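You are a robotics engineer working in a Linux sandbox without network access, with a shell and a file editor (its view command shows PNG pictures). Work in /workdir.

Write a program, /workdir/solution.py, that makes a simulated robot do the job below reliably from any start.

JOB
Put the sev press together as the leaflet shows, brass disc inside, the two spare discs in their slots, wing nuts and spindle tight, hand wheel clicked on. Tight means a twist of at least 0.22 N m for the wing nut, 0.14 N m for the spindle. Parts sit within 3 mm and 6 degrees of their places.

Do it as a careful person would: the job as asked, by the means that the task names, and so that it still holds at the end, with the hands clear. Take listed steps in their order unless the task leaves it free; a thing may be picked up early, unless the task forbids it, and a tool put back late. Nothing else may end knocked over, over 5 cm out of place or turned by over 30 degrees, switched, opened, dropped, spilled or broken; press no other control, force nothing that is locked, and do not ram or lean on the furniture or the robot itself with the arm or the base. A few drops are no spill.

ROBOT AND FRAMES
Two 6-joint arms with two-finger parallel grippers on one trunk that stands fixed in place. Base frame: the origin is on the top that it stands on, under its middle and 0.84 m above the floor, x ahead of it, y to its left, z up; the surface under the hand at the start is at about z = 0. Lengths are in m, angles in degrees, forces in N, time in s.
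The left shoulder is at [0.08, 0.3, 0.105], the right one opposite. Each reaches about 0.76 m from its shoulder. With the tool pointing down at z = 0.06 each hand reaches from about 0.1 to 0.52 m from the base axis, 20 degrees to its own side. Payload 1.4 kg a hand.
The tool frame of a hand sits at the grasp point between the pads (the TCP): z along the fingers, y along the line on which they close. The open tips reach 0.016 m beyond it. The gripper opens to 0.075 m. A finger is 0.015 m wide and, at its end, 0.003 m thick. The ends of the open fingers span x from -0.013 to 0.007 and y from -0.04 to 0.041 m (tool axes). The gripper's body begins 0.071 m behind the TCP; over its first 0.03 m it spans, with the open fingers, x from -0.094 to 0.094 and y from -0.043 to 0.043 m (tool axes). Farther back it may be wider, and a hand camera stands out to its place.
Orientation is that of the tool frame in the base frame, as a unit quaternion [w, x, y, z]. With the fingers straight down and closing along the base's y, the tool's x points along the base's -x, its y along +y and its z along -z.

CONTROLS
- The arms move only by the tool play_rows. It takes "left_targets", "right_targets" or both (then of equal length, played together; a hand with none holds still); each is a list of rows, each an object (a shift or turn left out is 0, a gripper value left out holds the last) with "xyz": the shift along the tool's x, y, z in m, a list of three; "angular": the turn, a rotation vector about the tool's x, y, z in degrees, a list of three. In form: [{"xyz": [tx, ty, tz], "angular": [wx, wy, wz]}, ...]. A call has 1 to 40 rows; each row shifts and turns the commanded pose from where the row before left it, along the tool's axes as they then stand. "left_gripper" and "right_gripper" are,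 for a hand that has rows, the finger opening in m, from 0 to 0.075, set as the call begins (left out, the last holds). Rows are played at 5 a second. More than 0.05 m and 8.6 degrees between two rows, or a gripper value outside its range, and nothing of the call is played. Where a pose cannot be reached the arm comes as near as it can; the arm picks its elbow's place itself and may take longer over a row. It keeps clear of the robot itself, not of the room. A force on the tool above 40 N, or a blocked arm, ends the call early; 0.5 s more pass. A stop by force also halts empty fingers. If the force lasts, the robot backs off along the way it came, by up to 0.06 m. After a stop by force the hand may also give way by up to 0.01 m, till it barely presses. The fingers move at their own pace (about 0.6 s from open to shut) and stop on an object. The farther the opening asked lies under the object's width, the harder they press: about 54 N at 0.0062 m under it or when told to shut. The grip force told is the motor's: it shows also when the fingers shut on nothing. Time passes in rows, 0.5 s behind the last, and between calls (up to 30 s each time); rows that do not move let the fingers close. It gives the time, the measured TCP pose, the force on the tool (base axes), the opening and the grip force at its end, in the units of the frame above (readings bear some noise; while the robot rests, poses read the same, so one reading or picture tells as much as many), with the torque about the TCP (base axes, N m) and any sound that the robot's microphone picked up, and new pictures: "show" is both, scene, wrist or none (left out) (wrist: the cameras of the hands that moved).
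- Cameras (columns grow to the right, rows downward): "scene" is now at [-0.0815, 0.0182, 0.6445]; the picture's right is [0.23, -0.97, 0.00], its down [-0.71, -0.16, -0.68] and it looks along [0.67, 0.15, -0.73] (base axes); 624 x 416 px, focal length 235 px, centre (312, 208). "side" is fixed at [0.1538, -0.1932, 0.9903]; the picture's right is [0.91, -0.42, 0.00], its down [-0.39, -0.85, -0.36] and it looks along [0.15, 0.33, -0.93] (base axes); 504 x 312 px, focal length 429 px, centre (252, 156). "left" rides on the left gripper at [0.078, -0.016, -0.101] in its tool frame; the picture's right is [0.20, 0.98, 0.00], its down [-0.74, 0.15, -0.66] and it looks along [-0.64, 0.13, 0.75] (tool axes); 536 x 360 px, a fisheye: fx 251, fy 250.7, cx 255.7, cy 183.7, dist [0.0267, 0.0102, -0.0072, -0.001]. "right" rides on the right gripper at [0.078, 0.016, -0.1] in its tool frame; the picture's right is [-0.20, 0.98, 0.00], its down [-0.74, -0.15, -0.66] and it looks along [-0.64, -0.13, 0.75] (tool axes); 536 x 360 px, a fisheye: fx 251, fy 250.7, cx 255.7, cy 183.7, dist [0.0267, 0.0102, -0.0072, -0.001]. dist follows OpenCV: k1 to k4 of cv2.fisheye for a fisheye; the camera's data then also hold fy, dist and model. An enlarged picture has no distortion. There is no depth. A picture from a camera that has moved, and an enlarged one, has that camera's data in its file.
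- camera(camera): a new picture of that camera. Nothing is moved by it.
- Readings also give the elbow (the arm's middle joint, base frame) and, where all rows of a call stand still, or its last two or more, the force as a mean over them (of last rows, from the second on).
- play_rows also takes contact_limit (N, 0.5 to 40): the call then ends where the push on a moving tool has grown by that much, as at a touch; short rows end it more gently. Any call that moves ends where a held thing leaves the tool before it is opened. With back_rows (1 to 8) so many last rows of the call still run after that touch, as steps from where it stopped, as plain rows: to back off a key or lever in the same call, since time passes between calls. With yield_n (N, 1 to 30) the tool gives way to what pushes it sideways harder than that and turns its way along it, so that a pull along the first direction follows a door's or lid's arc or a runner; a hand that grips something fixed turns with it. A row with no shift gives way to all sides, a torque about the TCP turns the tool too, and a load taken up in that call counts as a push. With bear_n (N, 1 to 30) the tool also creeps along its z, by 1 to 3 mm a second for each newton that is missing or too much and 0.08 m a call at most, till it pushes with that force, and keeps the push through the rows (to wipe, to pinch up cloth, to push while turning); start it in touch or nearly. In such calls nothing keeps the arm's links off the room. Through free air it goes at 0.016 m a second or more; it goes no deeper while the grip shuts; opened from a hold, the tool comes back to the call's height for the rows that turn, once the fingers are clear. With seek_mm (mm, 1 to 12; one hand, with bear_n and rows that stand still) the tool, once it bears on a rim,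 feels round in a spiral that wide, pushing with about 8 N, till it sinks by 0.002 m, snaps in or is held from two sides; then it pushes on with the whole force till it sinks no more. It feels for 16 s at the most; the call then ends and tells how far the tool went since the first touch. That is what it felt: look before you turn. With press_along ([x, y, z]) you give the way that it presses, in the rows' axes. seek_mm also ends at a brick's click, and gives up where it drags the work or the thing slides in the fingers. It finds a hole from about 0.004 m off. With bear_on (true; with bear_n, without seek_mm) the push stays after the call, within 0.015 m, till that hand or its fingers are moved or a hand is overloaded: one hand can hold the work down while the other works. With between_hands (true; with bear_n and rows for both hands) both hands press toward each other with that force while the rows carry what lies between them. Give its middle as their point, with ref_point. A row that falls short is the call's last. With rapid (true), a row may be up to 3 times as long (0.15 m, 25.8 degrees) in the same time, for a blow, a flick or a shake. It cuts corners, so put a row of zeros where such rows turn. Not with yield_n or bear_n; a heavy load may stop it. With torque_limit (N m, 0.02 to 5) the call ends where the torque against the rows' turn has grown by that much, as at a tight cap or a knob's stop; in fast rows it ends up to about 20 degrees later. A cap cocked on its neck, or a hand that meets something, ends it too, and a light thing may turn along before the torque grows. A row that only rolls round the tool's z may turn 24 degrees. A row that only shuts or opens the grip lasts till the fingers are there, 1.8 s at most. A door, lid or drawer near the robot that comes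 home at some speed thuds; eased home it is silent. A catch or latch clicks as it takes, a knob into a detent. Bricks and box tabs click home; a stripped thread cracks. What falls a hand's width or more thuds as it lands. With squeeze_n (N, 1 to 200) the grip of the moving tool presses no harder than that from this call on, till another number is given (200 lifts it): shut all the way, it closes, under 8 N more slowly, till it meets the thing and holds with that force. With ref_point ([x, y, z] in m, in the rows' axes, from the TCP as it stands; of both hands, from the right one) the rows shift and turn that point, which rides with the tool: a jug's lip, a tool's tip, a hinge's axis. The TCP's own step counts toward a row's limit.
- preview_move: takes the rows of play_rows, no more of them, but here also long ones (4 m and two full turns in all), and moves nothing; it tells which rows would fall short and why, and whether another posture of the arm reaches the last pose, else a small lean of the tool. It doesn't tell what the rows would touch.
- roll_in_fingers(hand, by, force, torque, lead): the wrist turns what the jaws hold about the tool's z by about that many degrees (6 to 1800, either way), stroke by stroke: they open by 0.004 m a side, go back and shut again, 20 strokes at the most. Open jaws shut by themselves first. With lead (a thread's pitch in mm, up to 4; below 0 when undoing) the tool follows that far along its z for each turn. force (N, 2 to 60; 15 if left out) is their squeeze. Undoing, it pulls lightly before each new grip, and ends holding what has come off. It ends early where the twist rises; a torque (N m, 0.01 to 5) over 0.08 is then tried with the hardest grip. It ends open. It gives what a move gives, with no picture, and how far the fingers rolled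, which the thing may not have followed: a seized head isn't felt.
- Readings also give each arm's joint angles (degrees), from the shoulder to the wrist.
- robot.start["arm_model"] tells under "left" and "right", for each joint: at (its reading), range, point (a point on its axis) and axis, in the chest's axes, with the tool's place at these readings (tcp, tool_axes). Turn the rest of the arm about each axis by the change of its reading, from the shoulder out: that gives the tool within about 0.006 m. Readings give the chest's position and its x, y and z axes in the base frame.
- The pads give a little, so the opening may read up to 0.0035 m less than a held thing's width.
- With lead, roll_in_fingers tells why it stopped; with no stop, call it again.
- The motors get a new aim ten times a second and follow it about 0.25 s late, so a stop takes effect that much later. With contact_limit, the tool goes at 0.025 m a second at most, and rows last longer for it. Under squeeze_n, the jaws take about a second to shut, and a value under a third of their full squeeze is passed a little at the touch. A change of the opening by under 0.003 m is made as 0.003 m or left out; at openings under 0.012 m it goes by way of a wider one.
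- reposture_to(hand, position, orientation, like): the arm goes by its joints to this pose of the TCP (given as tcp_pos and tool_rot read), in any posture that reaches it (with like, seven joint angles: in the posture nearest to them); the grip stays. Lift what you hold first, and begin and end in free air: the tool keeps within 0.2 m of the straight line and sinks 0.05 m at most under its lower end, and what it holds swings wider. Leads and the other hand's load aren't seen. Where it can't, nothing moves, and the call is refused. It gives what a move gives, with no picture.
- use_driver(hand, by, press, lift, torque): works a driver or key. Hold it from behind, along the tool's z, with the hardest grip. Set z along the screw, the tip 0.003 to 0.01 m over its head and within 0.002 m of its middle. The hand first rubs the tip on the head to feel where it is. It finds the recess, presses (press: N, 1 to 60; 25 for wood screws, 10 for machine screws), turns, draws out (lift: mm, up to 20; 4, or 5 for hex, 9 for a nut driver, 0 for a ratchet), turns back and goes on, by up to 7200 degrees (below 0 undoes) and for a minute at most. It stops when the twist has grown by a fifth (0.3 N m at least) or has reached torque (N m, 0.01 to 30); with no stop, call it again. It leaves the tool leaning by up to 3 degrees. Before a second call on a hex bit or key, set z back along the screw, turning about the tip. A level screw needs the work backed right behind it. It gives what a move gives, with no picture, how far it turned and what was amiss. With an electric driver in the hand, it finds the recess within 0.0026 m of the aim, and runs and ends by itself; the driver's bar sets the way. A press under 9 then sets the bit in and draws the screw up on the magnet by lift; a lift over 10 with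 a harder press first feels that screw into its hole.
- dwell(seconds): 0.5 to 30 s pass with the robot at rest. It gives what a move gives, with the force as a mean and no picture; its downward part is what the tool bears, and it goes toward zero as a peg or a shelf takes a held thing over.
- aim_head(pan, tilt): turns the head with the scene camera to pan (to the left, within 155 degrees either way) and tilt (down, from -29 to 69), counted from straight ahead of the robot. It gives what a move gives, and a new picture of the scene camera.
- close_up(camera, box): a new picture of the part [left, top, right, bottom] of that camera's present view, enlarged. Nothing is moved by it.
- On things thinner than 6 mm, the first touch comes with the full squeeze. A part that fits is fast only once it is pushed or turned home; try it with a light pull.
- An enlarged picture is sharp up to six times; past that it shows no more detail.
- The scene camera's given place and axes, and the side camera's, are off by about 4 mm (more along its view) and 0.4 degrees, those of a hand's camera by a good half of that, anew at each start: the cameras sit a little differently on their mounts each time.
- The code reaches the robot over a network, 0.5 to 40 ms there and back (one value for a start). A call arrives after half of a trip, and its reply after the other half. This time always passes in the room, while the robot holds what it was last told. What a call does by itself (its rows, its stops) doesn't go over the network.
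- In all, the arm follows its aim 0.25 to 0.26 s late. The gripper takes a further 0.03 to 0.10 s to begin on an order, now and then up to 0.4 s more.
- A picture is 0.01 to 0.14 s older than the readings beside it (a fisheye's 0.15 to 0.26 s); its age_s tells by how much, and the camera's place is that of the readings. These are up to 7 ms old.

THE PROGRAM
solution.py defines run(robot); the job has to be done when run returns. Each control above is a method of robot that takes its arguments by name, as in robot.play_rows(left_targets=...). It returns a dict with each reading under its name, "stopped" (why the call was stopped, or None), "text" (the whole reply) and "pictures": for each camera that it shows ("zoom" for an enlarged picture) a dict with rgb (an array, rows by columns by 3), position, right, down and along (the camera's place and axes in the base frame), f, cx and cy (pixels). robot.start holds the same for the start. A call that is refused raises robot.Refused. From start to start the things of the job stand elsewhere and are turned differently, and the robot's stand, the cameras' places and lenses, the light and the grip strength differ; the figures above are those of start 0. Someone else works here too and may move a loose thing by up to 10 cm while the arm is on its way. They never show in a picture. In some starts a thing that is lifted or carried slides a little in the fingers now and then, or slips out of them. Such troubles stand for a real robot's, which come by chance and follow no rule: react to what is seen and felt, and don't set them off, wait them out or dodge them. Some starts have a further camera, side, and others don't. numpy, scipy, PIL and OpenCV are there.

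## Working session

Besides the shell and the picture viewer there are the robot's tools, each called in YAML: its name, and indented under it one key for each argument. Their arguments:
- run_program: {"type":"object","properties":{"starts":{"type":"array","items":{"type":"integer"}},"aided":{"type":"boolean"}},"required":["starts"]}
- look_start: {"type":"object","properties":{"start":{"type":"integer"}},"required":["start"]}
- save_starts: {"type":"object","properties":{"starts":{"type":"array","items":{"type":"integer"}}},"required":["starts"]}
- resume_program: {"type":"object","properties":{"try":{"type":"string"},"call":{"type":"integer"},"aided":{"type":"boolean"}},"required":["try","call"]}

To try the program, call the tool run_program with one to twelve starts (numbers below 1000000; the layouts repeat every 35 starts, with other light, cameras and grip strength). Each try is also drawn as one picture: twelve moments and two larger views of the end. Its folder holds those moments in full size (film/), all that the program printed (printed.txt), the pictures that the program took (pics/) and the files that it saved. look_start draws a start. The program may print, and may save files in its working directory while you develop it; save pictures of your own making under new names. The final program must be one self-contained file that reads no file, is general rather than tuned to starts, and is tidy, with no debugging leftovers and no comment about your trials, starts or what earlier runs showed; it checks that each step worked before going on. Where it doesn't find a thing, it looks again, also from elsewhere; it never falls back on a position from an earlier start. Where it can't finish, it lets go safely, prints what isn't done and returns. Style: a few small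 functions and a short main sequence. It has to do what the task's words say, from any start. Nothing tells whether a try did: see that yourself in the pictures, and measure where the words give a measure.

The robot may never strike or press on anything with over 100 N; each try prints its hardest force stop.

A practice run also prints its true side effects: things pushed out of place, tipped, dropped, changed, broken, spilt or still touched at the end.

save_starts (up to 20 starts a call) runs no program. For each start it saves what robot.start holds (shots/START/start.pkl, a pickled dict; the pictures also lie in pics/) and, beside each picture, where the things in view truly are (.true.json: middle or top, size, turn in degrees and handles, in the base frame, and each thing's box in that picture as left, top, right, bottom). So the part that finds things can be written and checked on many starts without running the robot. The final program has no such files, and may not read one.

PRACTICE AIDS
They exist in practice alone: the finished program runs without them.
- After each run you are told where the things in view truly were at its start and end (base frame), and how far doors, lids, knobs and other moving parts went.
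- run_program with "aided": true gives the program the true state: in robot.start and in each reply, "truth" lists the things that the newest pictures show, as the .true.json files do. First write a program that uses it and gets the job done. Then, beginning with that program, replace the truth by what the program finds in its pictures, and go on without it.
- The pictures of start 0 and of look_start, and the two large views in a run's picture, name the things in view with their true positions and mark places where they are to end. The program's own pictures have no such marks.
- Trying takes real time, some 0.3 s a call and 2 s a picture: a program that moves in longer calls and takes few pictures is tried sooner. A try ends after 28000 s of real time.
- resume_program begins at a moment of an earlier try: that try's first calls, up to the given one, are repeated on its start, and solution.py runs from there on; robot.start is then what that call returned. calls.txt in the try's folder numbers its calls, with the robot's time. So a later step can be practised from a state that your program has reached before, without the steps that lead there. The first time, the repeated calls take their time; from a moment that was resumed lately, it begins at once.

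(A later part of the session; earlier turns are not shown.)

```bash
cd /workdir && sed -n 280,425p skills.py
```

```text
        maps = {opening: Obstacles(scene, opening, margin, without) for opening in {grip.opening for grip in grips}}
        for grip in grips[:]:
            turns = likenesses(kind_of(name), grip.period)
            for same in sorted(turns, key=lambda same: norm(turn_of(part @ same @ grip.axes))):
                tool = part @ same @ grip.tool
                if abs(tool[2, 1]) < 0.8 and maps[grip.opening].allows([above(tool, height) for height in (0, 20, 45)]):
                    grips.remove(grip)
                    yield grip, same
                    break


def spare_grips(scene, name, tried):
    """The free spare grips, first those that were tried least."""
    return sorted(free_grips(scene, name, SPARE_GRIPS[kind_of(name)]), key=lambda free: tried.count(free[0]))


def choose_grip(scene, name, tried=()):
    """A grip that serves both where the part is and at its seat, the usual one if it does: (grip, turn, seat)."""
    for grip, same in free_grips(scene, name, [grip_of(name)]):
        return grip, same, SEATS[name]
    for grip, same in spare_grips(scene, name, tried):
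        if seat := seat_for(scene, name, grip):
            return grip, same, seat
    return None


def see(hand, name):
    if hand.look(spot_on(hand.scene, name)).get(name, 0) < PRESENT:
        hand.lost.add(name)
        raise Trouble(f'the {name} is not where it was thought to be')


def grasp(hand, name, grip, same, seat=None):
    """Comes down on the part by sight, shuts the fingers and learns how it sits between them."""
    scene, hand.seat = hand.scene, seat
    scene.doubt(name, STANDING)
    hand.travel(above(scene.pose(name) @ same @ grip.tool, 45), grip.opening)
    see(hand, name)
    hand.move(above(scene.pose(name) @ same @ grip.tool, 12), step=12, rest=1)
    see(hand, name)
    hand.approach(scene.pose(name) @ same @ grip.tool, [grip.spot], 0.7, 0.7)
    hand.play([], width=0, rest=4, squeeze_n=grip.squeeze)
    if not 0.5 * grip.width < hand.width < grip.width + 2.5:
        hand.play([], width=grip.opening, rest=2)
        if not in_holder(scene, name):
            hand.lost.add(name)
        raise Trouble(f'the fingers have missed the {name}')
    hand.held, hand.grip, hand.taken_at = name, grip, scene.pose(name) @ same
    meant = inv(grip.tool) @ grip.axes
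    off = inv(hand.pose @ meant) @ hand.taken_at @ grip.axes
    held = meant @ frame(off[:3, 3] * (1, 0, 1), turn_of(off) * grip.play[3:]) @ inv(grip.axes)
    sigma = grip.play * (0.4, 0.3, 0.4, 0.7, 1.5, 1) * (1 if grip is grip_of(name) else 3)
    scene.put(name, 'tool', held, sigma, grip.axes)
    hand.look(spot_on(scene, name))


def release(hand, parent):
    """Stops pressing, opens the fingers a little and draws them up."""
    scene, name = hand.scene, hand.held
    hand.move(hand.pose, touching=True)
    scene.put(name, parent, inv(scene.pose(parent)) @ scene.pose(name), MOVED)
    hand.held = None
    hand.play([], width=hand.grip.width + 8, rest=2, touching=True)
    hand.move(above(hand.pose, 25), step=8, rest=1)


def set_down(hand, place):
    scene, name = hand.scene, hand.held
    hand.travel(raised(place @ inv(scene.local[name]), 45))
    hand.look(spot_on(scene, name))
    for height in (28, 14, 1):
        hand.approach(raised(place @ inv(scene.local[name]), height), [scene.local[name][:3, 3]])
    hand.move(raised(hand.pose, -3), touching=True)
    release(hand, 'mat')
    scene.put(name, 'mat', inv(scene.pose('mat')) @ place, MOVED)


def levelled(pose):
    """The pose that a part takes on level ground: one that only leans stands up again."""
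    axis = pose[:3, 2] * np.sign(pose[2, 2])
    return frame(turn=np.degrees(np.cross(axis, (0, 0, 1)))) @ pose if axis[2] > 0.9 else pose


def free_places(scene, name):
    """Poses of a part, lying as it does but turned about the upright, on free ground of the mat."""
    ground, chance = Obstacles(scene, 0, 20, without=[name]), np.random.default_rng(0)
    surface, lying = cloud(scene.shape[name]), levelled(scene.pose(name))
    middle = (lying @ middle_of(kind_of(name)))[:3, 3]
    for _ in range(600):
        spot = apply(scene.pose('mat'), (chance.uniform(-140, 0), chance.uniform(-80, 280), 0))
        pose = frame(spot, (0, 0, chance.uniform(0, 360))) @ frame(-middle) @ lying
        pose = raised(pose, MAT_TOP - apply(pose, surface)[:, 2].min())
        if ground.clear(apply(pose, surface)):
            yield pose


def lay_aside(hand, name):
    """Moves a part that lies awkwardly to a place from which it can be taken to its seat."""
    trial = deepcopy(hand.scene)
    grips = spare_grips(trial, name, hand.tried)[:4]
    for place in islice(free_places(hand.scene, name), 60 * bool(grips)):
        trial.put(name, 'mat', inv(trial.pose('mat')) @ place, STANDING)
        for grip, same in grips:
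            room = Obstacles(trial, grip.opening, 5, without=[name])
            if room.allows([above(place @ same @ grip.tool, height) for height in (0, 45)]):
                if not choose_grip(trial, name):
                    break
                hand.tried.append(grip)
                grasp(hand, name, grip, same)
                hand.move(raised(hand.pose, 45), step=12)
                return set_down(hand, place @ same)
    raise Trouble(f'no room to take the {name}')


def take(hand, name):
    """Picks the part up in a grip that will do at its seat."""
    if not choose_grip(hand.scene, name):
        lay_aside(hand, name)
        locate(hand, name)
    choice = choose_grip(hand.scene, name, hand.tried)
    if not choice:
        raise Trouble(f'no room to take the {name}')
    hand.tried.append(choice[0])
    grasp(hand, name, *choice)


# --------------------------------------------------------------------- placing

class Seat:
    """Where a part ends on the base. Heights of its foot: clear of all, where it starts in, where it is let go.

    A part that would tip in its seat is nudged against the wall toward which it leans.
    """

    def __init__(self, x, y, z, clear, entry, release, yaw=0, tilt=0, keys=((0, 0, 0),), nudge=(0, 0)):
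        self.pose, self.clear, self.entry, self.release = frame((x, y, z), (0, 0, yaw)), clear, entry, release
        self.tilt, self.keys, self.nudge = frame(turn=(tilt, 0, 0)), np.array(keys, float), nudge

    def at(self, height):
        return raised(self.pose, height - self.pose[2, 3]) @ self.tilt


HOLES = ((0, POST_Y, 0), (0, -POST_Y, 0))
# In the order of the leaflet.
SEATS = {
    'bowl': Seat(0, 0, 22, 45, 24, 22),
```

```bash
cd /workdir && cat hand.py
```

```text
from core import *

# --------------------------------------------------------------------- the kit

DOWN = np.diag([-1.0, 1, -1, 1])
CAMERA_BODY = [Solid(circle(19, 88, -18, 8), -131, -93), Solid(rect(-15, 88, -20, 6), -142, -112)]
# The underside of a wrist motor, and the room that the elbow and these motors need toward the wall and the table.
MOTOR, MOTOR_ROOM = [tube(28, -28, -20)], np.array([(0, 84, -45), (0, 50, -45), (0, 50, -45)])

# What the hand keeps out of, in the mat's axes. The finger tips may graze the ground by GIVE.
MAT_TOP, GIVE = 8, 2.5
MAT = [Solid(rect(-166, 155, -111, 338), 0, MAT_TOP - GIVE)]
FLOUR_BOWL = [Solid(rect(-200, 400, -500, -150), 0, 90)]
STANDS = ([Solid(rect(x - half, x + half, y + side - 4, y + side + 4), 0, 17)
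           for x, y, half, gap in ((37, 235, 29, 14), (37, 305, 23, 14), (115, 235, 25, 40), (115, 5, 25, 40))
           for side in (-gap, gap)]
          + [Solid(rect(14, 70, y - 7, y + 7), 0, 23) for y in (135, 175)]
          + [Solid(circle(radius, -35, y), 0, top) for y, radius, top in ((185, 12, 37), (245, 7, 22), (300, 7, 22))])
LEAFLET = [Solid(rect(185 + height / 4, 600, -60, 400), 0, height + 40) for height in range(0, 200, 40)]

# Each part's shape and its holder on the mat, where it is looked for first.
HOLDERS = {
    'bowl': ('bowl', -120, 295, 8), 'star disc': ('disc', 42, 135, 8), 'ribbon disc': ('disc', 42, 175, 8),
    'first spacer': ('spacer', -35, 245, 8), 'second spacer': ('spacer', -35, 300, 8),
    'cradle': ('cradle', 115, 235, 16), 'brass disc': ('brass disc', 37, 305, 16), 'ring': ('ring', 37, 235, 16),
    'barrel': ('barrel', -120, 195, 8), 'piston': ('piston', -127, 118, 8), 'bridge': ('bridge', 115, 5, 16),
    'first nut': ('nut', -127, -25, 8), 'second nut': ('nut', -127, -75, 8),
    'spindle': ('spindle', -35, 185, 9), 'wheel': ('wheel', -127, 42, 8)}

# Uncertainties of a pose: along and about x, y and z.
STANDING, PUSHED, MOVED = (0.5, 0.5, 0.1, 0.1, 0.1, 0.3), (0.25, 0.25, 0, 0, 0, 0.2), (2, 2, 0.1, 0.1, 0.1, 3)
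SLID, LOOSE = np.array([1.5, 0.4, 1.5, 1.5, 3, 3]), np.array([3, 3, 3, 8, 8, 8])
# Grades of a model's fit to a picture, and how many pixels away an edge is sought in each round of fitting.
PRESENT, FAIR, SURE, CLEAR = 0.33, 0.42, 0.5, 0.7
REACHES = (5, 4, 3, 2.5, 2, 1.5, 1.5)


def floor_at(name, pose):
    """The height at which a thing stands at this place: in its holder, on the mat or beside it."""
    floor = MAT_TOP if (MAT[0].planes @ (*pose[:2, 3], 1, 1) < 0).all() else 0
    if name == 'base':
        return floor - MAT_TOP
    return HOLDERS[name][3] if norm(pose[:2, 3] - HOLDERS[name][1:3]) < 12 else floor


# ------------------------------------------------------------- moving the hand

def tool_pose(point, yaw, lean, tilt=0):
    """The tool at a point, turned by yaw, with its fingers swung forward by lean and to the left by tilt."""
    return frame(point, (0, 0, yaw)) @ frame(turn=(tilt, 0, 0)) @ frame(turn=(0, -lean, 0)) @ DOWN


def above(pose, height):
    """The tool drawn up from a grip, in the plane of its pads."""
    up = np.array([0, 0, 1]) - pose[2, 1] * pose[:3, 1]
    return frame(height * up / norm(up)) @ pose


def cloud(shape, gap=5):
    """Points all over the surface of a shape."""
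    points = []
    for solid in shape:
        ticks = [np.linspace(a, b, 2 + int((b - a) / gap)) for a, b in zip(solid.corners.min(0), solid.corners.max(0))]
        grid = np.stack(np.meshgrid(*ticks), -1).reshape(-1, 3)
        depth, *holes = ((grid @ planes[:, :3].T + planes[:, 3]).max(1) for planes in (solid.planes, *solid.holes))
        points += [grid[(depth < 0.5) & (depth > -gap) & (np.min([-depth, *holes], 0) > -0.5)], solid.corners]
    return np.concatenate(points)


class Obstacles:
    """A map of heights over the mat, with a margin round everything, against which poses of the hand are checked."""

    def __init__(self, scene, width, margin, without=()):
        self.kinematics, self.offsets, self.to_mat = scene.kinematics, scene.offsets, inv(scene.pose('mat'))
        carried = [name for name in scene.shape if scene.parent[name] == 'tool' and name != 'fingers']
        self.points = np.concatenate([cloud(gripper_shape(width) + gripper_shape(max(width - 15, 0)) + CAMERA_BODY)]
                                     + [apply(scene.local[name], cloud(scene.shape[name])) for name in carried])
        self.motor, self.heights = cloud(MOTOR, 8), np.full((700, 700), -GIVE, np.float32)
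        self.draw(apply(self.to_mat @ scene.pose(name), solid.corners) for name in scene.shape
                  if name not in ('fingers', 'mat', *carried, *without) for solid in scene.shape[name])
        disc = cv2.getStructuringElement(cv2.MORPH_ELLIPSE, (margin // 2 * 2 + 1,) * 2)
        self.heights = cv2.dilate(self.heights, disc) + margin * (self.heights > 0).astype(np.float32)
        self.draw(solid.corners for solid in MAT + FLOUR_BOWL + LEAFLET + STANDS * ('stands' not in without))
        wall, trunk = rect(-500, 1500, scene.wall - margin / 2, 1500), circle(40 + margin)
        self.draw(apply(self.to_mat, at_height(outline, 900)) for outline in (wall, trunk))

    def draw(self, things):
        for corners in things:
            layer = np.full_like(self.heights, -GIVE)
            outline = cv2.convexHull(np.rint(corners[:, 1::-1] / 2 + 300).astype(np.int32))
            cv2.fillConvexPoly(layer, outline, float(corners[:, 2].max()))
            self.heights = np.maximum(self.heights, layer)

    def clear(self, points):
        points = apply(self.to_mat, points)
        cells = np.rint(points[:, :2] / 2 + 300).astype(int).clip(0, 699)
        return (points[:, 2] > self.heights[cells[:, 0], cells[:, 1]]).all()

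    def clear_for(self, pose):
        return self.clear(apply(pose, self.points))

    def reached(self, poses):
        """Whether the arm reaches all the poses, with its joints clear."""
        angles = None
        for pose in poses:
            angles = self.kinematics.inverse(pose, angles)
            if angles is None:
                return False
            low, high = self.kinematics.range.T + self.offsets
            motors = self.kinematics.motors(angles)
            joints = np.concatenate([motors + MOTOR_ROOM, *(motors[1:, None] + self.motor)])
            if ((angles < low + 1.5).any() or (angles > high - 1.5).any() or not self.clear(joints)
                    or norm(apply(pose, CAMERA_BODY[0].centre) - self.kinematics.points[1]) < 80):
                return False
        return True

    def allows(self, poses):
        return all(map(self.clear_for, poses)) and self.reached(poses)


def detour(pose, chance, swerve):
    """A random pose above, behind and up to swerve left of a pose, partly turned toward an easy posture of the arm."""
    point = pose[:3, 3] + (chance.uniform(-80, 10), chance.uniform(-40, swerve), 0)
    point[2] = chance.uniform(point[2], max(point[2], 270))
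    easy = tool_pose(point, np.degrees(np.arctan2(point[1] - 300, point[0] - 60)), 35)
    return frame(point - pose[:3, 3]) @ pose @ frame(turn=turn_of(inv(pose) @ easy) * min(1, chance.uniform(0, 1.3)))


def ways_between(start, goal, swerve):
    """Ways from one pose to another, as lists of stops, the shortest first."""
    chance = np.random.default_rng(0)
    ways = [[start, raised(start, a), raised(goal, b), goal] for a in (0, 40, 80, 120) for b in (0, 40, 80, 120)]
    ways += [[start, detour(start, chance, swerve), detour(goal, chance, swerve), goal] for _ in range(300)]
    return sorted(ways, key=lambda stops: sum(map(apart, stops, stops[1:])))


def chained(stops, step):
    return [pose for a, b in zip(stops, stops[1:]) if apart(a, b) > 0.01 for pose in between(a, b, step)]


def route(scene, width, goal):
    """A short, free way from the tool's pose to the goal, as a list of stops. Only its ends may be tight."""
    start = scene.pose('tool')
    for swerve, (margin, end_margin) in product((20, 200), ((20, 5), (12, 3), (6, 0))):
        wide, tight = Obstacles(scene, width, margin), Obstacles(scene, width, end_margin)
        for stops in ways_between(start, goal, swerve):
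            poses = chained(stops, 12)
            ends = [min(apart(pose, start), apart(pose, goal)) for pose in poses]
            if (all((wide if end > 70 else tight).clear_for(pose) for pose, end in zip(poses, ends) if end > 15)
                    and wide.reached([pose for pose, end in zip(poses, ends) if end > 15])):
                return stops[1:]
    raise Trouble('no free way')


class Hand:
    """The left arm with its camera. Poses are true poses in the room, as the scene knows them."""

    def __init__(self, robot):
        self.robot, self.held, self.grip, self.seat, self.heard = robot, None, None, None, ''
        self.lost, self.before, self.bare, self.tried = set(), {}, [], []
        self.scene = Scene(Kinematics(robot.start), ['mat', 'base', *HOLDERS])
        self.note(robot.start)
        mount = inv(self.reading) @ Picture(robot.start['pictures']['left']).pose
        self.scene.put('camera', 'tool', mount, (1.3, 1.3, 2.5, 0.25, 0.25, 0.25))

    def note(self, reply):
        """Takes in new readings; what was learnt about the old posture fades with the way moved."""
        scene = self.scene
        self.reply, self.reading, self.width = reply, read_pose(reply), reply['left_grip_width'] * 1000
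        self.aim, self.heard = self.reading, self.heard + str(reply.get('heard', ''))
        angles = scene.kinematics.inverse(self.reading, scene.angles)
        kept, slot = np.exp(-np.abs(angles - scene.angles).max() / 20), scene.slots['tool']
        scene.angles, scene.shape['fingers'] = angles, gripper_shape(self.width)
        scene.local['tool'] = frame(scene.local['tool'][:3, 3] * kept, turn_of(scene.local['tool']) * kept)
        scene.cov[slot] *= kept
        scene.cov[:, slot] *= kept
        scene.doubt('tool', np.array([0.5, 0.5, 0.5, 0.3, 0.3, 0.3]) * np.sqrt(1 - kept ** 2))

    @property
    def pose(self):
        return self.scene.pose('tool')

    @property
    def shot(self):
        """The last picture, and the camera's pose over the mat."""
        return self.seen[0], inv(self.scene.pose('mat')) @ self.scene.pose('camera')

    def as_read(self, pose):
        """What the readings will tell when the tool truly is at this pose."""
        scene = self.scene
        angles = scene.kinematics.inverse(pose @ inv(scene.local['tool']), scene.angles)
        if angles is None:
            raise Trouble('out of reach')
        return scene.kinematics.forward(angles - scene.offsets)[0]

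    def play(self, poses, width=None, rest=0, touching=False, wait=0, **options):
        """One row to each pose, between rows of waiting and of rest. Returns why it stopped early, or None.

        The arm is soft: in touch, its aim stays beyond where it has got to. A touch may shift the base.
        A stop where no touch is meant ends the step.
        """
        read = [self.aim] + [self.as_read(pose) for pose in poses]
        read[1:] = [pose for a, b in zip(read, read[1:]) for pose in between(a, b, 48, 8.5)]
        steps = [inv(a) @ b for a, b in zip(read, read[1:])]
        rows = [{'xyz': list(step[:3, 3] / 1000), 'angular': list(turn_of(step))} for step in steps]
        rows = [{}] * wait + rows + [{}] * rest
        if touching:
            self.scene.doubt('base', PUSHED)
        if width is not None:
            options['left_gripper'] = float(np.clip(width, 0, 75)) / 1000
        for first in range(0, len(rows), 40):
            self.note(self.robot.play_rows(left_targets=rows[first:first + 40], **options))
            self.check_hold()
            if self.reply['stopped'] and not touching:
                raise Trouble('the arm has met something')
            if self.reply['stopped'] or 'out of reach' in self.reply['text']:
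                return self.reply['stopped'] or 'out of reach'
        if touching:
            self.aim = read[-1]

    def check_hold(self):
        if self.held and (self.width < 0.5 * self.grip.width or 'left the tool' in str(self.reply['stopped'])):
            self.lose(self.held)
            raise Slip('it has slipped from the fingers')

    def lose(self, name):
        """A lost part counts as standing below where it was last, till it is found."""
        last = inv(self.scene.pose('mat')) @ self.scene.pose(name)
        self.scene.put(name, 'mat', frame((*last[:2, 3], floor_at(name, last)), (0, 0, yaw_of(last))), MOVED)
        self.held = None
        self.lost.add(name)

    def move(self, *stops, step=30, **options):
        return self.play(chained([self.pose @ inv(self.reading) @ self.aim, *stops], step), **options)

    def approach(self, goal, points, within=0.6, slack=1.0, tries=7):
        """Comes down on the goal in shrinking steps, steering the points (tool axes) to their places there."""
        middle = np.mean(points, 0)
        for _ in range(tries):
            miss = apply(goal, points) - apply(self.pose, points)
            step, turn = miss.mean(0), turn_of(inv(self.pose) @ goal)
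            if norm(miss[:, :2], axis=1).max() < within and -slack < step[2] < 1 and norm(turn) < 1.2:
                return True
            step *= (0.9, 0.9, 0.6 * (step[2] < 0 or step[2] > 1))
            steer = 0.9 if norm(turn) > 0.6 or len(points) > 1 else 0
            self.move(frame(step) @ self.pose @ frame(middle, steer * turn) @ frame(-middle))
        return False

    def travel(self, goal, width=None):
        """Goes to a pose through free air."""
        short = self.move(*route(self.scene, max(self.width, width or 0), goal), width=width, rest=1)
        if short and apart(self.pose, goal) > 20:
            raise Trouble('out of reach')

    def pictures(self, *spots):
        """The hand camera's picture, and an enlarged one round each (point, radius)."""
        taken = [Picture(self.robot.camera(camera='left')['pictures']['left'])]
        for point, radius in spots:
            seen = apply(inv(self.scene.pose('camera')), point)
            half = np.clip(radius * taken[0].focal / norm(seen), 40, 150)
            centre = taken[0].project(seen).clip(half, taken[0].size - half)
            box = np.r_[centre - half, centre + half].astype(int).tolist()
            taken.append(Picture(self.robot.close_up(camera='left', box=box)['pictures']['zoom']))
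        return taken

    def look(self, *spots, reaches=REACHES):
        """Takes pictures and brings the scene up to date. Returns how well each body fits."""
        scene, self.seen = self.scene, self.pictures(*spots)
        names = [name for name in scene.shape if name != 'fingers']
        if self.held:
            self.follow_held()
        moves = scene.chain('camera')[1][3:]
        unsure = np.sqrt(np.linalg.eigvalsh(moves @ scene.cov @ moves.T).max())
        if unsure > 0.8:
            scene.aim_camera(self.seen[0], names, min(3 * unsure, 8))
            reaches = (8, 6, *reaches)
        self.fits = scene.update(self.seen, names, reaches)
        return self.fits

    def trial(self, name, pose, sigma, axes=np.eye(4)):
        """How well a guess at a body's pose on its parent can be fitted to the last pictures, and the fitted pose."""
        scene = deepcopy(self.scene)
        scene.put(name, scene.parent[name], pose, sigma, axes)
        return scene.update(self.seen, [name], REACHES).get(name, 0), scene.local[name]

    def choose(self, name, poses, sigma):
        """Of several guesses at a body's pose on its parent, keeps the one that fits best."""
        self.fits[name], pose = max((self.trial(name, pose, sigma) for pose in poses), key=lambda tried: tried[0])
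        self.scene.put(name, self.scene.parent[name], pose, sigma)

    def follow_held(self):
        """Where the held part fits poorly, tries whether it has moved in the fingers."""
        scene, name, axes, play = self.scene, self.held, self.grip.axes, self.grip.play
        usual = deepcopy(scene).update(self.seen, [name], REACHES).get(name, 0)
        if usual < CLEAR:
            guesses = [scene.local[name], *best_of(scene.slides(self.seen[0], name, axes, play[5] == 1), 8, 9)]
            tried = [self.trial(name, pose, SLID * play, axes) for pose in guesses]
            fit, pose = max(tried, key=lambda item: item[0] - 0.003 * apart(item[1], guesses[0]))
            if fit > max(usual + 0.1, SURE):
                scene.put(name, 'tool', pose, SLID * play / 2, axes)


# --------------------------------------------------------- surveying the table

def find_kit(hand):
    """Finds the mat and the base with the head camera, turning the head if they don't show."""
    scene, data = hand.scene, hand.robot.start['pictures']['scene']
    for pan in (15, 35, -5, None):
        picture = Picture(data)
        score, pose = max(search(picture, picture.pose, SHAPES['base'][:1] + SHAPES['mat'], frame((360, 120, 0)), 200,
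                                 range(-21, 22, 3), 4), key=lambda fit: fit[0])
        if score > 0.45:
            break
        if pan is None:
            raise Trouble('the press base is not in sight')
        data = hand.robot.aim_head(pan=pan, tilt=50)['pictures']['scene']
    scene.put('mat', None, pose, (10, 10, 0.5, 0.1, 0.1, 1.5))
    scene.put('base', 'mat', np.eye(4), STANDING)
    scene.shape.update(mat=SHAPES['mat'], base=SHAPES['base'])
    scene.wall = apply(pose, SHAPES['mat'][0].corners)[:, 1].max()
    for name, (kind, *place) in HOLDERS.items():
        scene.put(name, 'mat', frame(place), STANDING)
        scene.shape[name] = SHAPES[kind]


def gauge_camera(hand):
    """Learns how the camera sits on the hand from the outline of the open fingers."""
    scene = hand.scene
    shapes, scene.shape = scene.shape, {'fingers': finger_outline(hand.width)}
    scene.update(hand.pictures((apply(hand.pose, (0, 0, 5)), 60)), ['fingers'], (10, 8, 6, 4, 3, 2, 1.5, 1.5))
    scene.shape = shapes


def find_wall(hand):
    """The side wall runs along x beyond the mat. Where its foot doesn't show, it counts as touching the mat."""
    scene, picture = hand.scene, hand.seen[0]
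    view, corners = inv(scene.pose('camera')), apply(scene.pose('mat'), SHAPES['mat'][0].corners)
    along, across = np.arange(-60, 200, 2) + corners[:, 0].min(), np.arange(6, 90) + corners[:, 1].max()
    lines = apply(view, np.stack([*np.meshgrid(along, across), np.zeros((len(across), len(along)))], -1))
    scores = picture.agreement(lines, picture.normals(lines[30], np.tile(view[:3, 0], (len(along), 1))))
    scene.wall = across[scores.argmax()] - 2 if scores.max() > 0.4 else across[0]


VIEWS = [tool_pose((-100, 140, 180), -20, 10), tool_pose((-70, 240, 165), 0, 3), tool_pose((-90, 10, 150), -65, 8)]


def outer_views(scene):
    """The views of the ground behind the press and of the table before the mat, in the mat's axes like the others."""
    return tool_pose((85, 120, 125), -35, 15), inv(scene.pose('mat')) @ tool_pose((175, 160, 150), -50, 0)


def view_from(hand, view, width=None):
    hand.travel(hand.scene.pose('mat') @ view, width)
    return hand.look()


def survey(hand):
    """Looks over the kit from several sides, which also gauges the arm, and notes how the ground round it looks."""
    hand.look()
    view_from(hand, VIEWS[1])
    find_wall(hand)
    view_from(hand, VIEWS[0])
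    view_from(hand, VIEWS[2])
    for view in outer_views(hand.scene):
        with suppress(Trouble):
            view_from(hand, view, 20)
            hand.bare.append((view, hand.shot))
```

```bash
cd /workdir && cat core.py
```

```text
"""Puts the sev press together with the left arm, guided by its hand camera.

Lengths are in mm and angles in degrees. Every part has a model of its edges.
One Kalman filter fits these models to the pictures; it tracks the parts
together with the errors of the joint readings and of the camera's mount.
"""
from contextlib import suppress
from copy import copy, deepcopy
from itertools import islice, product

import cv2
import numpy as np
from numpy.linalg import inv, norm
from scipy.spatial import ConvexHull


class Trouble(Exception):
    """A step did not work."""


class Slip(Trouble):
    """The fingers have lost their part."""


# -------------------------------------------------------------------- geometry

def frame(xyz=(0, 0, 0), turn=(0, 0, 0)):
    """A pose from a place and a rotation vector."""
    pose = np.eye(4)
    pose[:3, :3] = cv2.Rodrigues(np.radians(np.array(turn, float)))[0]
    pose[:3, 3] = xyz
    return pose


def turn_of(pose):
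    rot = pose[:3, :3]
    axis = np.array([rot[2, 1] - rot[1, 2], rot[0, 2] - rot[2, 0], rot[1, 0] - rot[0, 1]])
    return np.degrees(np.arctan2(norm(axis), np.trace(rot) - 1)) * axis / (norm(axis) + 1e-15)


def yaw_of(pose):
    return np.degrees(np.arctan2(pose[1, 0], pose[0, 0]))


def spin(yaw):
    return frame(turn=(0, 0, yaw))


def raised(pose, height):
    return frame((0, 0, height)) @ pose


def apply(pose, points):
    return np.asarray(points) @ pose[:3, :3].T + pose[:3, 3]


def adjoint(pose):
    """Maps a small motion in a pose's own axes to a motion of the room."""
    rot = pose[:3, :3]
    return np.block([[rot, np.radians(np.cross(pose[:3, 3], rot.T).T)], [np.zeros((3, 3)), rot]])


def apart(a, b):
    """How far two poses differ, with a degree counted as 2 mm."""
    return norm((a - b)[:3, 3]) + 2 * norm(turn_of(inv(a) @ b))


def between(start, goal, step, angle=8.0):
    """Evenly spaced poses after start, up to goal."""
    shift, turn = goal[:3, 3] - start[:3, 3], turn_of(inv(start) @ goal)
    count = int(max(1, np.ceil(norm(shift) / step), np.ceil(norm(turn) / angle)))
    return [frame(shift * k / count) @ start @ frame(turn=turn * k / count) for k in range(1, count + 1)]


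def circle(radius, x=0, y=0, corners=32):
    angles = np.arange(corners) * 2 * np.pi / corners
    return np.c_[x + radius * np.cos(angles), y + radius * np.sin(angles)]


def rect(x0, x1, y0, y1):
    return np.array([[x1, y1], [x0, y1], [x0, y0], [x1, y0]], float)


def at_height(outline, z):
    return np.c_[outline, np.full(len(outline), z)]


def planes_of(points):
    return np.unique(ConvexHull(points).equations.round(6), axis=0)


class Solid:
    """A convex prism with holes. Edges: t top, b bottom, s sides, h rims of holes."""

    def __init__(self, outline, z0, z1, holes=(), top=None, pose=np.eye(4), edges='tbsh'):
        self.low = apply(pose, at_height(outline, z0))
        self.high = apply(pose, at_height(outline if top is None else top, z1))
        self.corners = np.r_[self.low, self.high]
        self.centre = self.corners.mean(0)
        self.radius = norm(self.corners - self.centre, axis=1).max()
        self.planes = planes_of(self.corners)
        taper = 1 if top is None else norm(outline) / norm(top)
        self.holes = [planes_of(apply(pose, np.r_[at_height(h * taper, z0 - 1), at_height(h, z1 + 1)])) for h in holes]
        rims = [apply(pose, at_height(h, z1)) for h in holes]
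        self.loops = [self.high] * ('t' in edges) + [self.low] * ('b' in edges) + rims * ('h' in edges)
        self.sides = 's' in edges

    def segments(self, eye):
        found = [np.stack([loop, np.roll(loop, -1, 0)], 1) for loop in self.loops]
        normal = np.cross(np.roll(self.low, -1, 0) - self.low, self.high - self.low)
        normal /= norm(normal, axis=1)[:, None]
        facing = ((eye - self.low) * normal).sum(1) > 0
        shown = (facing != np.roll(facing, 1)) | ((normal * np.roll(normal, 1, 0)).sum(1) < 0.5)
        return np.concatenate(found + [np.stack([self.low, self.high], 1)[shown & self.sides]])

    def hides(self, points, eye):
        length = norm(eye - points, axis=1)
        ray = (eye - points) / length[:, None]
        near = norm(np.cross(ray, self.centre - eye), axis=1) < self.radius

        def crossing(planes):
            slope = ray[near] @ planes[:, :3].T
            slope[np.abs(slope) < 1e-9] = 1e-9
            t = -(points[near] @ planes[:, :3].T + planes[:, 3]) / slope
            first, last = np.where(slope < 0, t, 0).max(1), np.where(slope > 0, t, 1e9).min(1)
            return first.clip(0), np.minimum(last, length[near])

        enter, leave = crossing(self.planes)
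        depth = leave - enter
        for a, b in map(crossing, self.holes):
            depth = depth - (np.minimum(leave, b) - np.maximum(enter, a)).clip(0)
        near[near] = depth > 0.3
        return near


class Wire:
    """A line of edges that hides nothing."""

    def __init__(self, points):
        self.corners = np.array(points, float)

    def segments(self, eye):
        return np.stack([self.corners[:-1], self.corners[1:]], 1)

    def hides(self, points, eye):
        return np.zeros(len(points), bool)


# ----------------------------------------------------------- shapes of the kit

def tube(radius, z0, z1, bore=0, y=0, corners=32, **options):
    return Solid(circle(radius, 0, y, corners), z0, z1, [circle(bore, 0, y)] if bore else [], **options)


def lozenge(half_width, half_end):
    points = np.concatenate([circle(12, s * (half_width - 12), 0, 24) for s in (1, -1)]
                            + [circle(5, s * (half_end - 5), t * 71, 16) for s in (1, -1) for t in (1, -1)])
    return points[ConvexHull(points).vertices]


def gripper_shape(width):
    cuts = [(14.5, -5, 2.5), (-1, -18, 5), (-13, -29, 7.2), (-48, -58, 22), (-62, -75, 28)]
    solids = [Solid(rect(-94, 6, -43, 43), -92, -68, edges=''), Solid(circle(31, -44, 0, 12), -200, -92, edges='')]
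    for side in (1, -1):
        layers = [rect(far, 7.3, *sorted([side * width / 2, side * (width / 2 + thick)])) for _, far, thick in cuts]
        solids += [Solid(layers[k + 1], cuts[k + 1][0], cuts[k][0], top=layers[k], edges='') for k in range(4)]
        solids.append(Solid(rect(-94, 22, *sorted([side * width / 2, side * (width / 2 + 28)])), -72, -62, edges=''))
    return solids


def finger_outline(width):
    line = np.array([(-46.13, 1.93, -31.82), (-18.29, 0, -0.87), (-4.72, 0, 15.03), (6.95, -0.28, 14.19),
                     (6.99, 2.52, 14.1), (7.35, 7.11, -12.99), (7.1, 20.78, -45.02)])
    return [Wire((line + (0, width / 2, 0)) * (1, side, 1)) for side in (1, -1)]


POST_Y = 62
UPRIGHT = frame(turn=(90, 0, 0))
WING = np.array([(6, 1.1), (10.8, 2.6), (17.2, 11.3), (17.2, 16.1), (16.1, 19.8), (9.7, 19.8), (6, 10.8)])
SHAPES = {
    'mat': [Solid(rect(-165, 154.4, -109.8, 337.2), 0, 6.3, edges='t')],
    'base': [Solid(rect(-65.2, 49.2, -84.8, 84.8), 10.4, 20.1, edges='tb'), tube(33.75, 22, 24, 31.75, edges='tbh')]
    + [tube(5.47, 22, 154.1, y=y, edges='ts') for y in (POST_Y, -POST_Y)]
    + [tube(2.93, 154.1, 175.6, y=y, edges='ts') for y in (POST_Y, -POST_Y)]
    + [Solid(rect(-54.1, -43.9, y - 26.2, y + 26.2), 22, 34.8, [rect(-51.9, -46.1, y - 24.2, y + 24.2)])
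       for y in (32, -32)],
    'bowl': [Solid(circle(30.1), 2.2, 26.3, [circle(35.2)], top=circle(36.05), edges='tbs'),
             tube(28.85, 0, 3.1, edges='t')],
    'disc': [tube(25.5, -1.5, 1.5, pose=raised(UPRIGHT, 25.5))],
    'spacer': [tube(9.88, 0.9, 50, 6.15)],
    'cradle': [Solid(lozenge(31.1, 14.2), 0.2, 5.6, [circle(20.1), circle(6.3, 0, POST_Y), circle(6.3, 0, -POST_Y)]),
               tube(29.76, 5.6, 18.5, 26.4)],
    'brass disc': [tube(25.42, 0, 3)],
    'ring': [tube(25.5, 0.7, 3.9, 21.4)],
    'barrel': [tube(25.48, 0, 69, 22.2)],
    'piston': [tube(20.95, 1.2, 14.1), tube(7.02, 14.1, 53.9)],
    'bridge': [Solid(lozenge(27.85, 13.9), 0, 7.5, [circle(3.8, 0, POST_Y), circle(3.8, 0, -POST_Y)]),
               tube(12.65, 7.5, 17.5, 6.7)],
    'nut': [tube(7.28, 0, 10.8, 3.7)] + [Solid(WING, -1.6, 1.6, pose=spin(a) @ UPRIGHT) for a in (0, 180)],
    'spindle': [tube(6, 0, 29.3, edges=''), tube(13.84, 29.3, 47.3, corners=12), tube(4.9, 47.3, 59.5)],
    'wheel': [Solid(circle(1, corners=48) * (22.5 + 1.1 * np.cos(np.arange(48) * np.pi / 3))[:, None], 9.75, 21.2),
              tube(10, 0, 9.75, edges='bs')],
}


# -------------------------------------------------------------------- pictures

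class Picture:
    """A camera's picture with its lens, and the direction of the edges in it."""

    def __init__(self, data):
        self.data, self.focal = data, data['f']
        rgb = data['rgb'].astype(np.float32)
        self.image = cv2.GaussianBlur(rgb * (100 / rgb.mean()), (0, 0), 0.7)
        self.size = np.array(rgb.shape[1::-1])
        u, _, vt = np.linalg.svd(np.array([data['right'], data['down'], data['along']]).T)
        self.pose = frame(np.array(data['position']) * 1000)
        self.pose[:3, :3] = u @ vt
        soft = cv2.GaussianBlur(self.image, (0, 0), 1.2)
        slope = (cv2.Sobel(soft, -1, 1, 0) + 1j * cv2.Sobel(soft, -1, 0, 1)) / 8
        self.grain = np.pad((slope ** 2).sum(2) / ((np.abs(slope) ** 2).sum(2) + 10), 1)

    def project(self, points):
        """Pixels of points that are given in the camera's axes."""
        data, flat, depth = self.data, points[..., :2], points[..., 2]
        if data.get('model') == 'fisheye':
            radius = norm(flat, axis=-1) + 1e-9
            angle = np.arctan2(radius, depth)
            scale = angle * np.polyval([*data['dist'][::-1], 1], angle ** 2) / radius
        else:
            scale = 1 / np.maximum(depth, 1)
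        return flat * scale[..., None] * (self.focal, data.get('fy', self.focal)) + (data['cx'], data['cy'])

    def rays(self):
        """The direction of each pixel of a fisheye picture."""
        pixels = np.dstack(np.meshgrid(*map(np.arange, self.size))) + 0.5
        flat = (pixels - (self.data['cx'], self.data['cy'])) / self.focal
        radius, angles = norm(flat, axis=2, keepdims=True) + 1e-9, np.linspace(0, 1.5, 99)
        angle = np.interp(radius, angles * np.polyval([*self.data['dist'][::-1], 1], angles ** 2), angles)
        return np.dstack([flat * np.sin(angle) / radius, np.cos(angle)])

    def shows(self, points):
        pixels = self.project(points)
        inside = ((pixels > 4) & (pixels < self.size - 5)).all(-1)
        return inside & (points[..., 2] > 0.5 * norm(points, axis=-1))

    def normals(self, points, tangents):
        along = self.project(points + 0.1 * tangents) - self.project(points)
        return np.c_[-along[:, 1], along[:, 0]] / (norm(along, axis=1)[:, None] + 1e-12)

    def nearest_edges(self, pixels, normals, reach):
        """How far along each normal an edge lies, and how clear that edge is (0 to 1)."""
        steps = np.arange(-int(2 * reach) - 3, int(2 * reach) + 4)
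        line = pixels[:, None] + steps[:, None] * normals[:, None] - 0.5
        aside = normals[:, None, ::-1] * (-1.5, 1.5)
        profile = sum(cv2.remap(self.image, (line + k * aside).astype(np.float32), None, cv2.INTER_LINEAR,
                                borderMode=cv2.BORDER_REPLICATE) for k in (-1, 0, 1)) / 3
        slope = norm(profile[:, 2:] - profile[:, :-2], axis=2) / 2
        a, b, c, steps = slope[:, :-2], slope[:, 1:-1], slope[:, 2:], steps[2:-2]
        merit = np.where((b >= a) & (b > c), np.sqrt(b), 0) * np.exp(-0.5 * (steps / reach) ** 2)
        best = np.arange(len(pixels)), merit.argmax(1)
        a, b, c = a[best], b[best], c[best]
        offset = steps[best[1]] + np.clip(0.5 * (a - c) / np.minimum(a - 2 * b + c, -1e-6), -0.5, 0.5)
        return offset, np.clip((b - 2) / 8, 0, 1) * (merit[best] > 0)

    def agreement(self, placings, normals):
        """For each placing of a model's edge points: how well the picture's edges run with them."""
        pixels = (self.project(placings) + 1).clip(0, self.size + 1).astype(int)
        return (self.grain[pixels[..., 1], pixels[..., 0]] * (normals @ (1, -1j)) ** 2).real.mean(-1)


def edge_points(picture, shape, pose, gap=4):
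    """Points and tangents, in the shape's axes, of its edges as seen with it at pose in the camera's axes."""
    ends = np.concatenate([solid.segments(inv(pose)[:3, 3]) for solid in shape])
    run = ends[:, 1] - ends[:, 0]
    length = norm(run, axis=1)
    share = length * picture.focal / norm(apply(pose, ends.mean(1)), axis=1) / gap
    total = np.r_[0, np.cumsum(share)]
    marks = np.arange(0.5, total[-1])
    k = np.searchsorted(total, marks) - 1
    points = ends[k, 0] + ((marks - total[k]) / share[k])[:, None] * run[k]
    shown = picture.shows(apply(pose, points))
    return points[shown], (run[k] / length[k, None])[shown]


def unhidden(points, bodies):
    """Which points (camera's axes) none of the bodies hides."""
    free = np.ones(len(points), bool)
    for shape, pose in bodies:
        local, eye = apply(inv(pose), points), inv(pose)[:3, 3]
        for solid in shape:
            free &= ~solid.hides(local, eye)
    return free


# ------------------------------------------------------------------------- arm

JOINT_STIFFNESS = np.radians([80, 80, 80, 10, 10, 10]) * 1000


class Kinematics:
    """The left arm's six joints."""

    def __init__(self, start):
        model, joints = start['arm_model']['left'], [0, 1, 3, 4, 5, 6]
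        chest = np.array(start['chest position'])
        self.home, self.range = np.array(model['at'])[joints], np.array(model['range'])[joints]
        self.points = (np.array(model['point'])[joints] + chest) * 1000
        self.axes = np.array([axis / norm(axis) for axis in np.array(model['axis'])[joints]])
        u, _, vt = np.linalg.svd(np.array(model['tool_axes']).T)
        self.tool = frame((np.array(model['tcp']) + chest) * 1000)
        self.tool[:3, :3] = u @ vt

    def forward(self, angles):
        """The tool's pose, the room motion per degree of each joint, and the joints' places."""
        pose, points, axes = np.eye(4), [], []
        for point, axis, angle in zip(self.points, self.axes, angles - self.home):
            points.append(apply(pose, point))
            axes.append(pose[:3, :3] @ axis)
            joint = frame(turn=axis * angle)
            joint[:3, 3] = point - joint[:3, :3] @ point
            pose = pose @ joint
        return pose @ self.tool, np.c_[np.radians(np.cross(points, axes)), axes].T, np.array(points)

    def motors(self, angles):
        """The middles of the elbow and of the two motors that stand out at the wrist."""
        _, motions, points = self.forward(angles)
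        return np.array([points[2], points[3], points[4] + 40 * motions[3:, 4]])

    def pressing(self, angles, point, force):
        """The aim at which the soft arm, stopped at these angles, presses straight down on a point."""
        motions = self.forward(angles)[1]
        lever = np.degrees(motions[2]) + np.cross(motions[3:].T, point)[:, 2]
        return self.forward(angles - force * lever / JOINT_STIFFNESS)[0]

    def inverse(self, goal, angles=None):
        """Joint angles for a pose, or None."""
        angles = self.home if angles is None else angles
        for _ in range(40):
            pose, motions, _ = self.forward(angles)
            miss = inv(pose) @ goal
            miss = np.r_[miss[:3, 3], turn_of(miss)]
            if np.abs(miss).max() < 1e-3:
                return angles
            step = np.linalg.lstsq(inv(adjoint(pose)) @ motions, miss, rcond=1e-4)[0]
            angles = angles + step * min(1, 20 / np.abs(step).max())
        return None


def read_pose(reply):
    w, *axis = reply['left_tool_rot']
    turn = np.degrees(2 * np.arctan2(norm(axis), w)) * np.array(axis) / norm(axis)
    return frame(np.array(reply['left_tcp_pos']) * 1000, turn)


# ----------------------------------------------------------------------- scene

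class Scene:
    """Poses of everything, each in the axes of its parent, with their joint uncertainty."""

    def __init__(self, kinematics, names):
        self.kinematics, names = kinematics, ['joints', 'tool', 'camera', 'fingers', *names]
        self.slots = {name: slice(6 * k, 6 * k + 6) for k, name in enumerate(names)}
        self.cov = 1e-4 * np.eye(6 * len(self.slots))
        self.shape, self.parent, self.local, self.wall = {}, {}, {}, None
        self.angles, self.offsets = kinematics.home, np.zeros(6)
        self.doubt('joints', (0.7, 1, 1.5, 2.5, 2.5, 2.5))
        self.put('tool', 'joints', np.eye(4), (0.3,) * 6)
        self.put('fingers', 'tool', np.eye(4), (0.01,) * 6)

    def doubt(self, name, sigma, axes=np.eye(4)):
        """Adds to the uncertainty of one entry, along axes that ride with it."""
        spread = adjoint(axes) * sigma
        self.cov[self.slots[name], self.slots[name]] += spread @ spread.T

    def put(self, name, parent, local, sigma, axes=np.eye(4)):
        self.parent[name], self.local[name] = parent, local
        self.cov[self.slots[name]], self.cov[:, self.slots[name]] = 0, 0
        self.doubt(name, sigma, axes)

    def chain(self, name):
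        """A pose in the room, and how it moves with each entry of the state."""
        if name in (None, 'joints'):
            pose, moves = np.eye(4), np.zeros((6, len(self.cov)))
            if name:
                pose, moves[:, :6], _ = self.kinematics.forward(self.angles + self.offsets)
            return pose, moves
        pose, moves = self.chain(self.parent[name])
        pose = pose @ self.local[name]
        moves[:, self.slots[name]] = adjoint(pose)
        return pose, moves

    def pose(self, name):
        return self.chain(name)[0]

    def shift(self, step):
        self.offsets = self.offsets + step[:6]
        for name in self.local:
            self.local[name] = self.local[name] @ frame(*step[self.slots[name]].reshape(2, 3))

    def visible_edges(self, picture, names, gap=4):
        """Per body: the points and tangents of the edges that should show."""
        view = inv(self.pose('camera'))
        poses = {name: view @ self.pose(name) for name in self.shape}
        found = {name: edge_points(picture, self.shape[name], poses[name], gap) for name in names}
        points = np.concatenate([apply(poses[name], found[name][0]) for name in names])
        free = unhidden(points, [(self.shape[name], poses[name]) for name in self.shape])
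        free = np.split(free, np.cumsum([len(found[name][0]) for name in names]))
        return {name: (found[name][0][ok], found[name][1][ok]) for name, ok in zip(names, free) if ok.sum() > 5}

    def measure(self, picture, edges, reach):
        """Per body: the misses of its edge points, their clarity, spread and dependence on the state."""
        camera, camera_moves = self.chain('camera')
        for name, (points, tangents) in edges.items():
            pose, moves = self.chain(name)
            relative = inv(camera) @ pose
            seen = apply(relative, points)
            pixels, normals = picture.project(seen), picture.normals(seen, tangents @ relative[:3, :3].T)
            miss, clear = picture.nearest_edges(pixels, normals, reach)
            nudged = picture.project(seen + np.eye(3)[:, None] / 100)
            slope = ((nudged - pixels) * normals).sum(2).T * 100
            rows = np.c_[slope, np.radians(np.cross(seen, slope))]
            spread = np.hypot(0.6, 0.15 * norm(slope, axis=1))
            yield name, miss, clear, spread, rows @ adjoint(inv(camera)) @ (moves - camera_moves)

    def update(self, pictures, names, reaches):
        """Fits the bodies' edges to pictures from one viewpoint, the enlarged ones in the last four rounds.

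        Returns how well each body fits (0 to 1).
        """
        prior, total, edges = inv(self.cov), np.zeros(len(self.cov)), []
        for left, reach in enumerate(reaches, -len(reaches)):
            if left % 4 == 0 or not edges:
                edges = [self.visible_edges(picture, names) for picture in (pictures if left >= -4 else pictures[:1])]
            found = [(*body, reach * np.sqrt(picture.focal / 250)) for picture, seen in zip(pictures, edges)
                     for body in self.measure(picture, seen, reach * np.sqrt(picture.focal / 250))]
            if not found:
                return {}
            owner, width = (np.concatenate([[body[k]] * len(body[1]) for body in found]) for k in (0, 5))
            miss, clear, spread, rows = (np.concatenate([body[k] for body in found]) for k in (1, 2, 3, 4))
            step = np.zeros(len(total))
            for narrow in (1, 0.6, 0.4, 0.4):
                weight = clear / (1 + ((miss - rows @ step) / (narrow * width)) ** 2) ** 2 / (6 * spread ** 2)
                information = (rows.T * weight) @ rows + prior
                step = np.linalg.solve(information, (rows.T * weight) @ miss - prior @ total)
            self.shift(step)
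            total += step
        self.cov = inv(information)
        self.cov = (self.cov + self.cov.T) / 2
        fits = clear * np.exp(-0.5 * ((miss - rows @ step) / (1.3 * spread)) ** 2)
        return {str(name): fits[owner == name].mean() for name in set(owner)}

    def slides(self, picture, name, axes, spins):
        """Likely poses of a held part that has slid along x and z, swung about y or spun about z of its grip's axes."""
        pose = inv(self.pose('camera')) @ self.pose(name) @ axes
        shifts = np.mgrid[-9:9:25j, :1, -9:9:25j].reshape(3, -1).T
        for points, tangents in self.visible_edges(picture, [name]).values():
            points = apply(inv(axes), points)
            normals = picture.normals(apply(pose, points), tangents @ (pose @ inv(axes))[:3, :3].T)
            for turn in product([0], np.linspace(-18, 18, 25), range(-12, 13, 4) if spins else [0]):
                placings = apply(pose @ frame(turn=turn), points) + (shifts @ pose[:3, :3].T)[:, None]
                scores = picture.agreement(placings, normals) - 0.005 * (norm(shifts, axis=1) + norm(turn) / 2)
                yield scores.max(), self.local[name] @ axes @ frame(shifts[scores.argmax()], turn) @ inv(axes)

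    def aim_camera(self, picture, names, span):
        """Finds the camera's direction roughly, within span degrees."""
        camera, moves = self.chain('camera')
        edges = [(inv(camera) @ self.pose(name), *seen) for name, seen in self.visible_edges(picture, names, 8).items()]
        points = np.concatenate([apply(pose, points) for pose, points, _ in edges])
        normals = picture.normals(points, np.concatenate([tangents @ pose[:3, :3].T for pose, _, tangents in edges]))
        steps = np.arange(-span, span + 0.1, 0.7)
        turns = np.stack(np.meshgrid(steps, steps, steps[::2]), -1).reshape(-1, 3)
        scores = [picture.agreement(points - np.cross(np.radians(some)[:, None], points), normals)
                  for some in np.array_split(turns, 20)]
        rows = camera[:3, :3].T @ moves[3:]
        gain = self.cov @ rows.T @ inv(rows @ self.cov @ rows.T + 0.5 * np.eye(3))
        self.shift(gain @ turns[np.concatenate(scores).argmax()])


def own_edges(picture, shape, seen):
    """Points (camera's axes) and normals of the edges that a shape alone would show."""
    points, tangents = edge_points(picture, shape, seen, 3)
    free = unhidden(apply(seen, points), [(shape, seen)])
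    points = apply(seen, points[free])
    return points, picture.normals(points, tangents[free] @ seen[:3, :3].T)


def search(picture, camera, shape, centre, span, yaws, step=2.0):
    """The best fit of an upright shape, as (score, pose), for each yaw and each tile within span of a pose."""
    count = np.ceil(span / step / 20 - 0.5)
    tiles, grid = np.arange(-count, count + 1) * 20 * step, np.mgrid[-10:11, -10:11, :1].reshape(3, -1).T * step
    for x, y, yaw in product(tiles, tiles, yaws):
        pose = frame((x, y, 0)) @ centre @ spin(yaw)
        points, normals = own_edges(picture, shape, inv(camera) @ pose)
        if len(points) > 12:
            skip = 1 + len(points) // 150
            scores = picture.agreement(points[::skip] + (grid @ camera[:3, :3])[:, None], normals[::skip])
            yield scores.max(), frame(grid[scores.argmax()]) @ pose


def best_of(found, count, gap=36):
    """The poses of the best fits that differ clearly from each other."""
    poses = []
    for _, pose in sorted(found, key=lambda fit: -fit[0]):
        if len(poses) < count and all(apart(pose, other) > gap for other in poses):
            poses.append(pose)
    return poses


class Changes:
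    """What is new in a picture since an earlier one, apart from some bodies. Each comes with its camera's pose."""

    def __init__(self, picture, camera, earlier, earlier_camera, ignored):
        self.picture, self.camera, rays = picture, camera, picture.rays()
        self.rays = rays @ camera[:3, :3].T
        pixels = earlier.project(apply(inv(earlier_camera), self.on_level(self.rays, 15))) - 0.5
        old = cv2.remap(earlier.image, pixels.astype(np.float32), None, cv2.INTER_LINEAR)
        old, new = (light - 0.8 * light.mean(2, keepdims=True) for light in np.log([old + 15, picture.image + 15]))
        excess = norm(np.maximum(cv2.erode(old, None) - new, new - cv2.dilate(old, None)).clip(0), axis=2)
        hidden = ~unhidden(500 * rays.reshape(-1, 3), ignored).reshape(excess.shape)
        hidden |= ((pixels < 2) | (pixels > picture.size - 3)).any(2) | (rays[..., 2] < 0.5)
        self.gain = ((excess - 0.12) / 0.15).clip(-0.4, 1) * (1 - cv2.dilate(np.float32(hidden), None, iterations=8))
        self.grain = picture.grain[1:-1, 1:-1] * cv2.dilate(np.float32(self.gain > 0), None, iterations=4)

    def on_level(self, rays, height):
        return self.camera[:3, 3] + rays * (self.camera[2, 3] - height) / np.maximum(-rays[..., 2:], 0.1)

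    def spots(self, near, count):
        """The directions of the largest changed patches, of those near a point rather than far ones."""
        weight = cv2.GaussianBlur(self.gain.clip(0), (0, 0), 12)
        ground = self.on_level(self.rays, 15)
        for _ in range(count):
            peak = np.unravel_index((weight * np.exp(-norm(ground - near, axis=2) / 120)).argmax(), weight.shape)
            if weight[peak] > 0.02:
                yield self.rays[peak]
            weight = weight * (norm(ground - ground[peak], axis=2) > 40)

    def match(self, shape, surface, pose):
        """Shifts a shape to where it best covers the change and follows its edges. Returns (score, pose)."""
        picture, seen = self.picture, inv(self.camera) @ pose
        points, normals = own_edges(picture, shape, seen)
        shifts = np.mgrid[-20:21:2, -20:21:2, :1].reshape(3, -1).T
        middle = apply(seen, surface.mean(0))
        moves = picture.project(middle + shifts @ self.camera[:3, :3]) - picture.project(middle)
        cells = np.unique(picture.project(apply(seen, surface)) // 4, axis=0) * 4 + 2

        def read(image, pixels):
            pixels = (pixels + moves[:, None]).clip(0, picture.size - 1).astype(int)
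            return image[pixels[..., 1], pixels[..., 0]]

        edges = (read(self.grain, picture.project(points)) @ (normals @ (1, -1j)) ** 2).real
        scores = read(self.gain, cells).sum(1) + 1.5 * edges
        return scores.max(), frame(shifts[scores.argmax()]) @ pose
```

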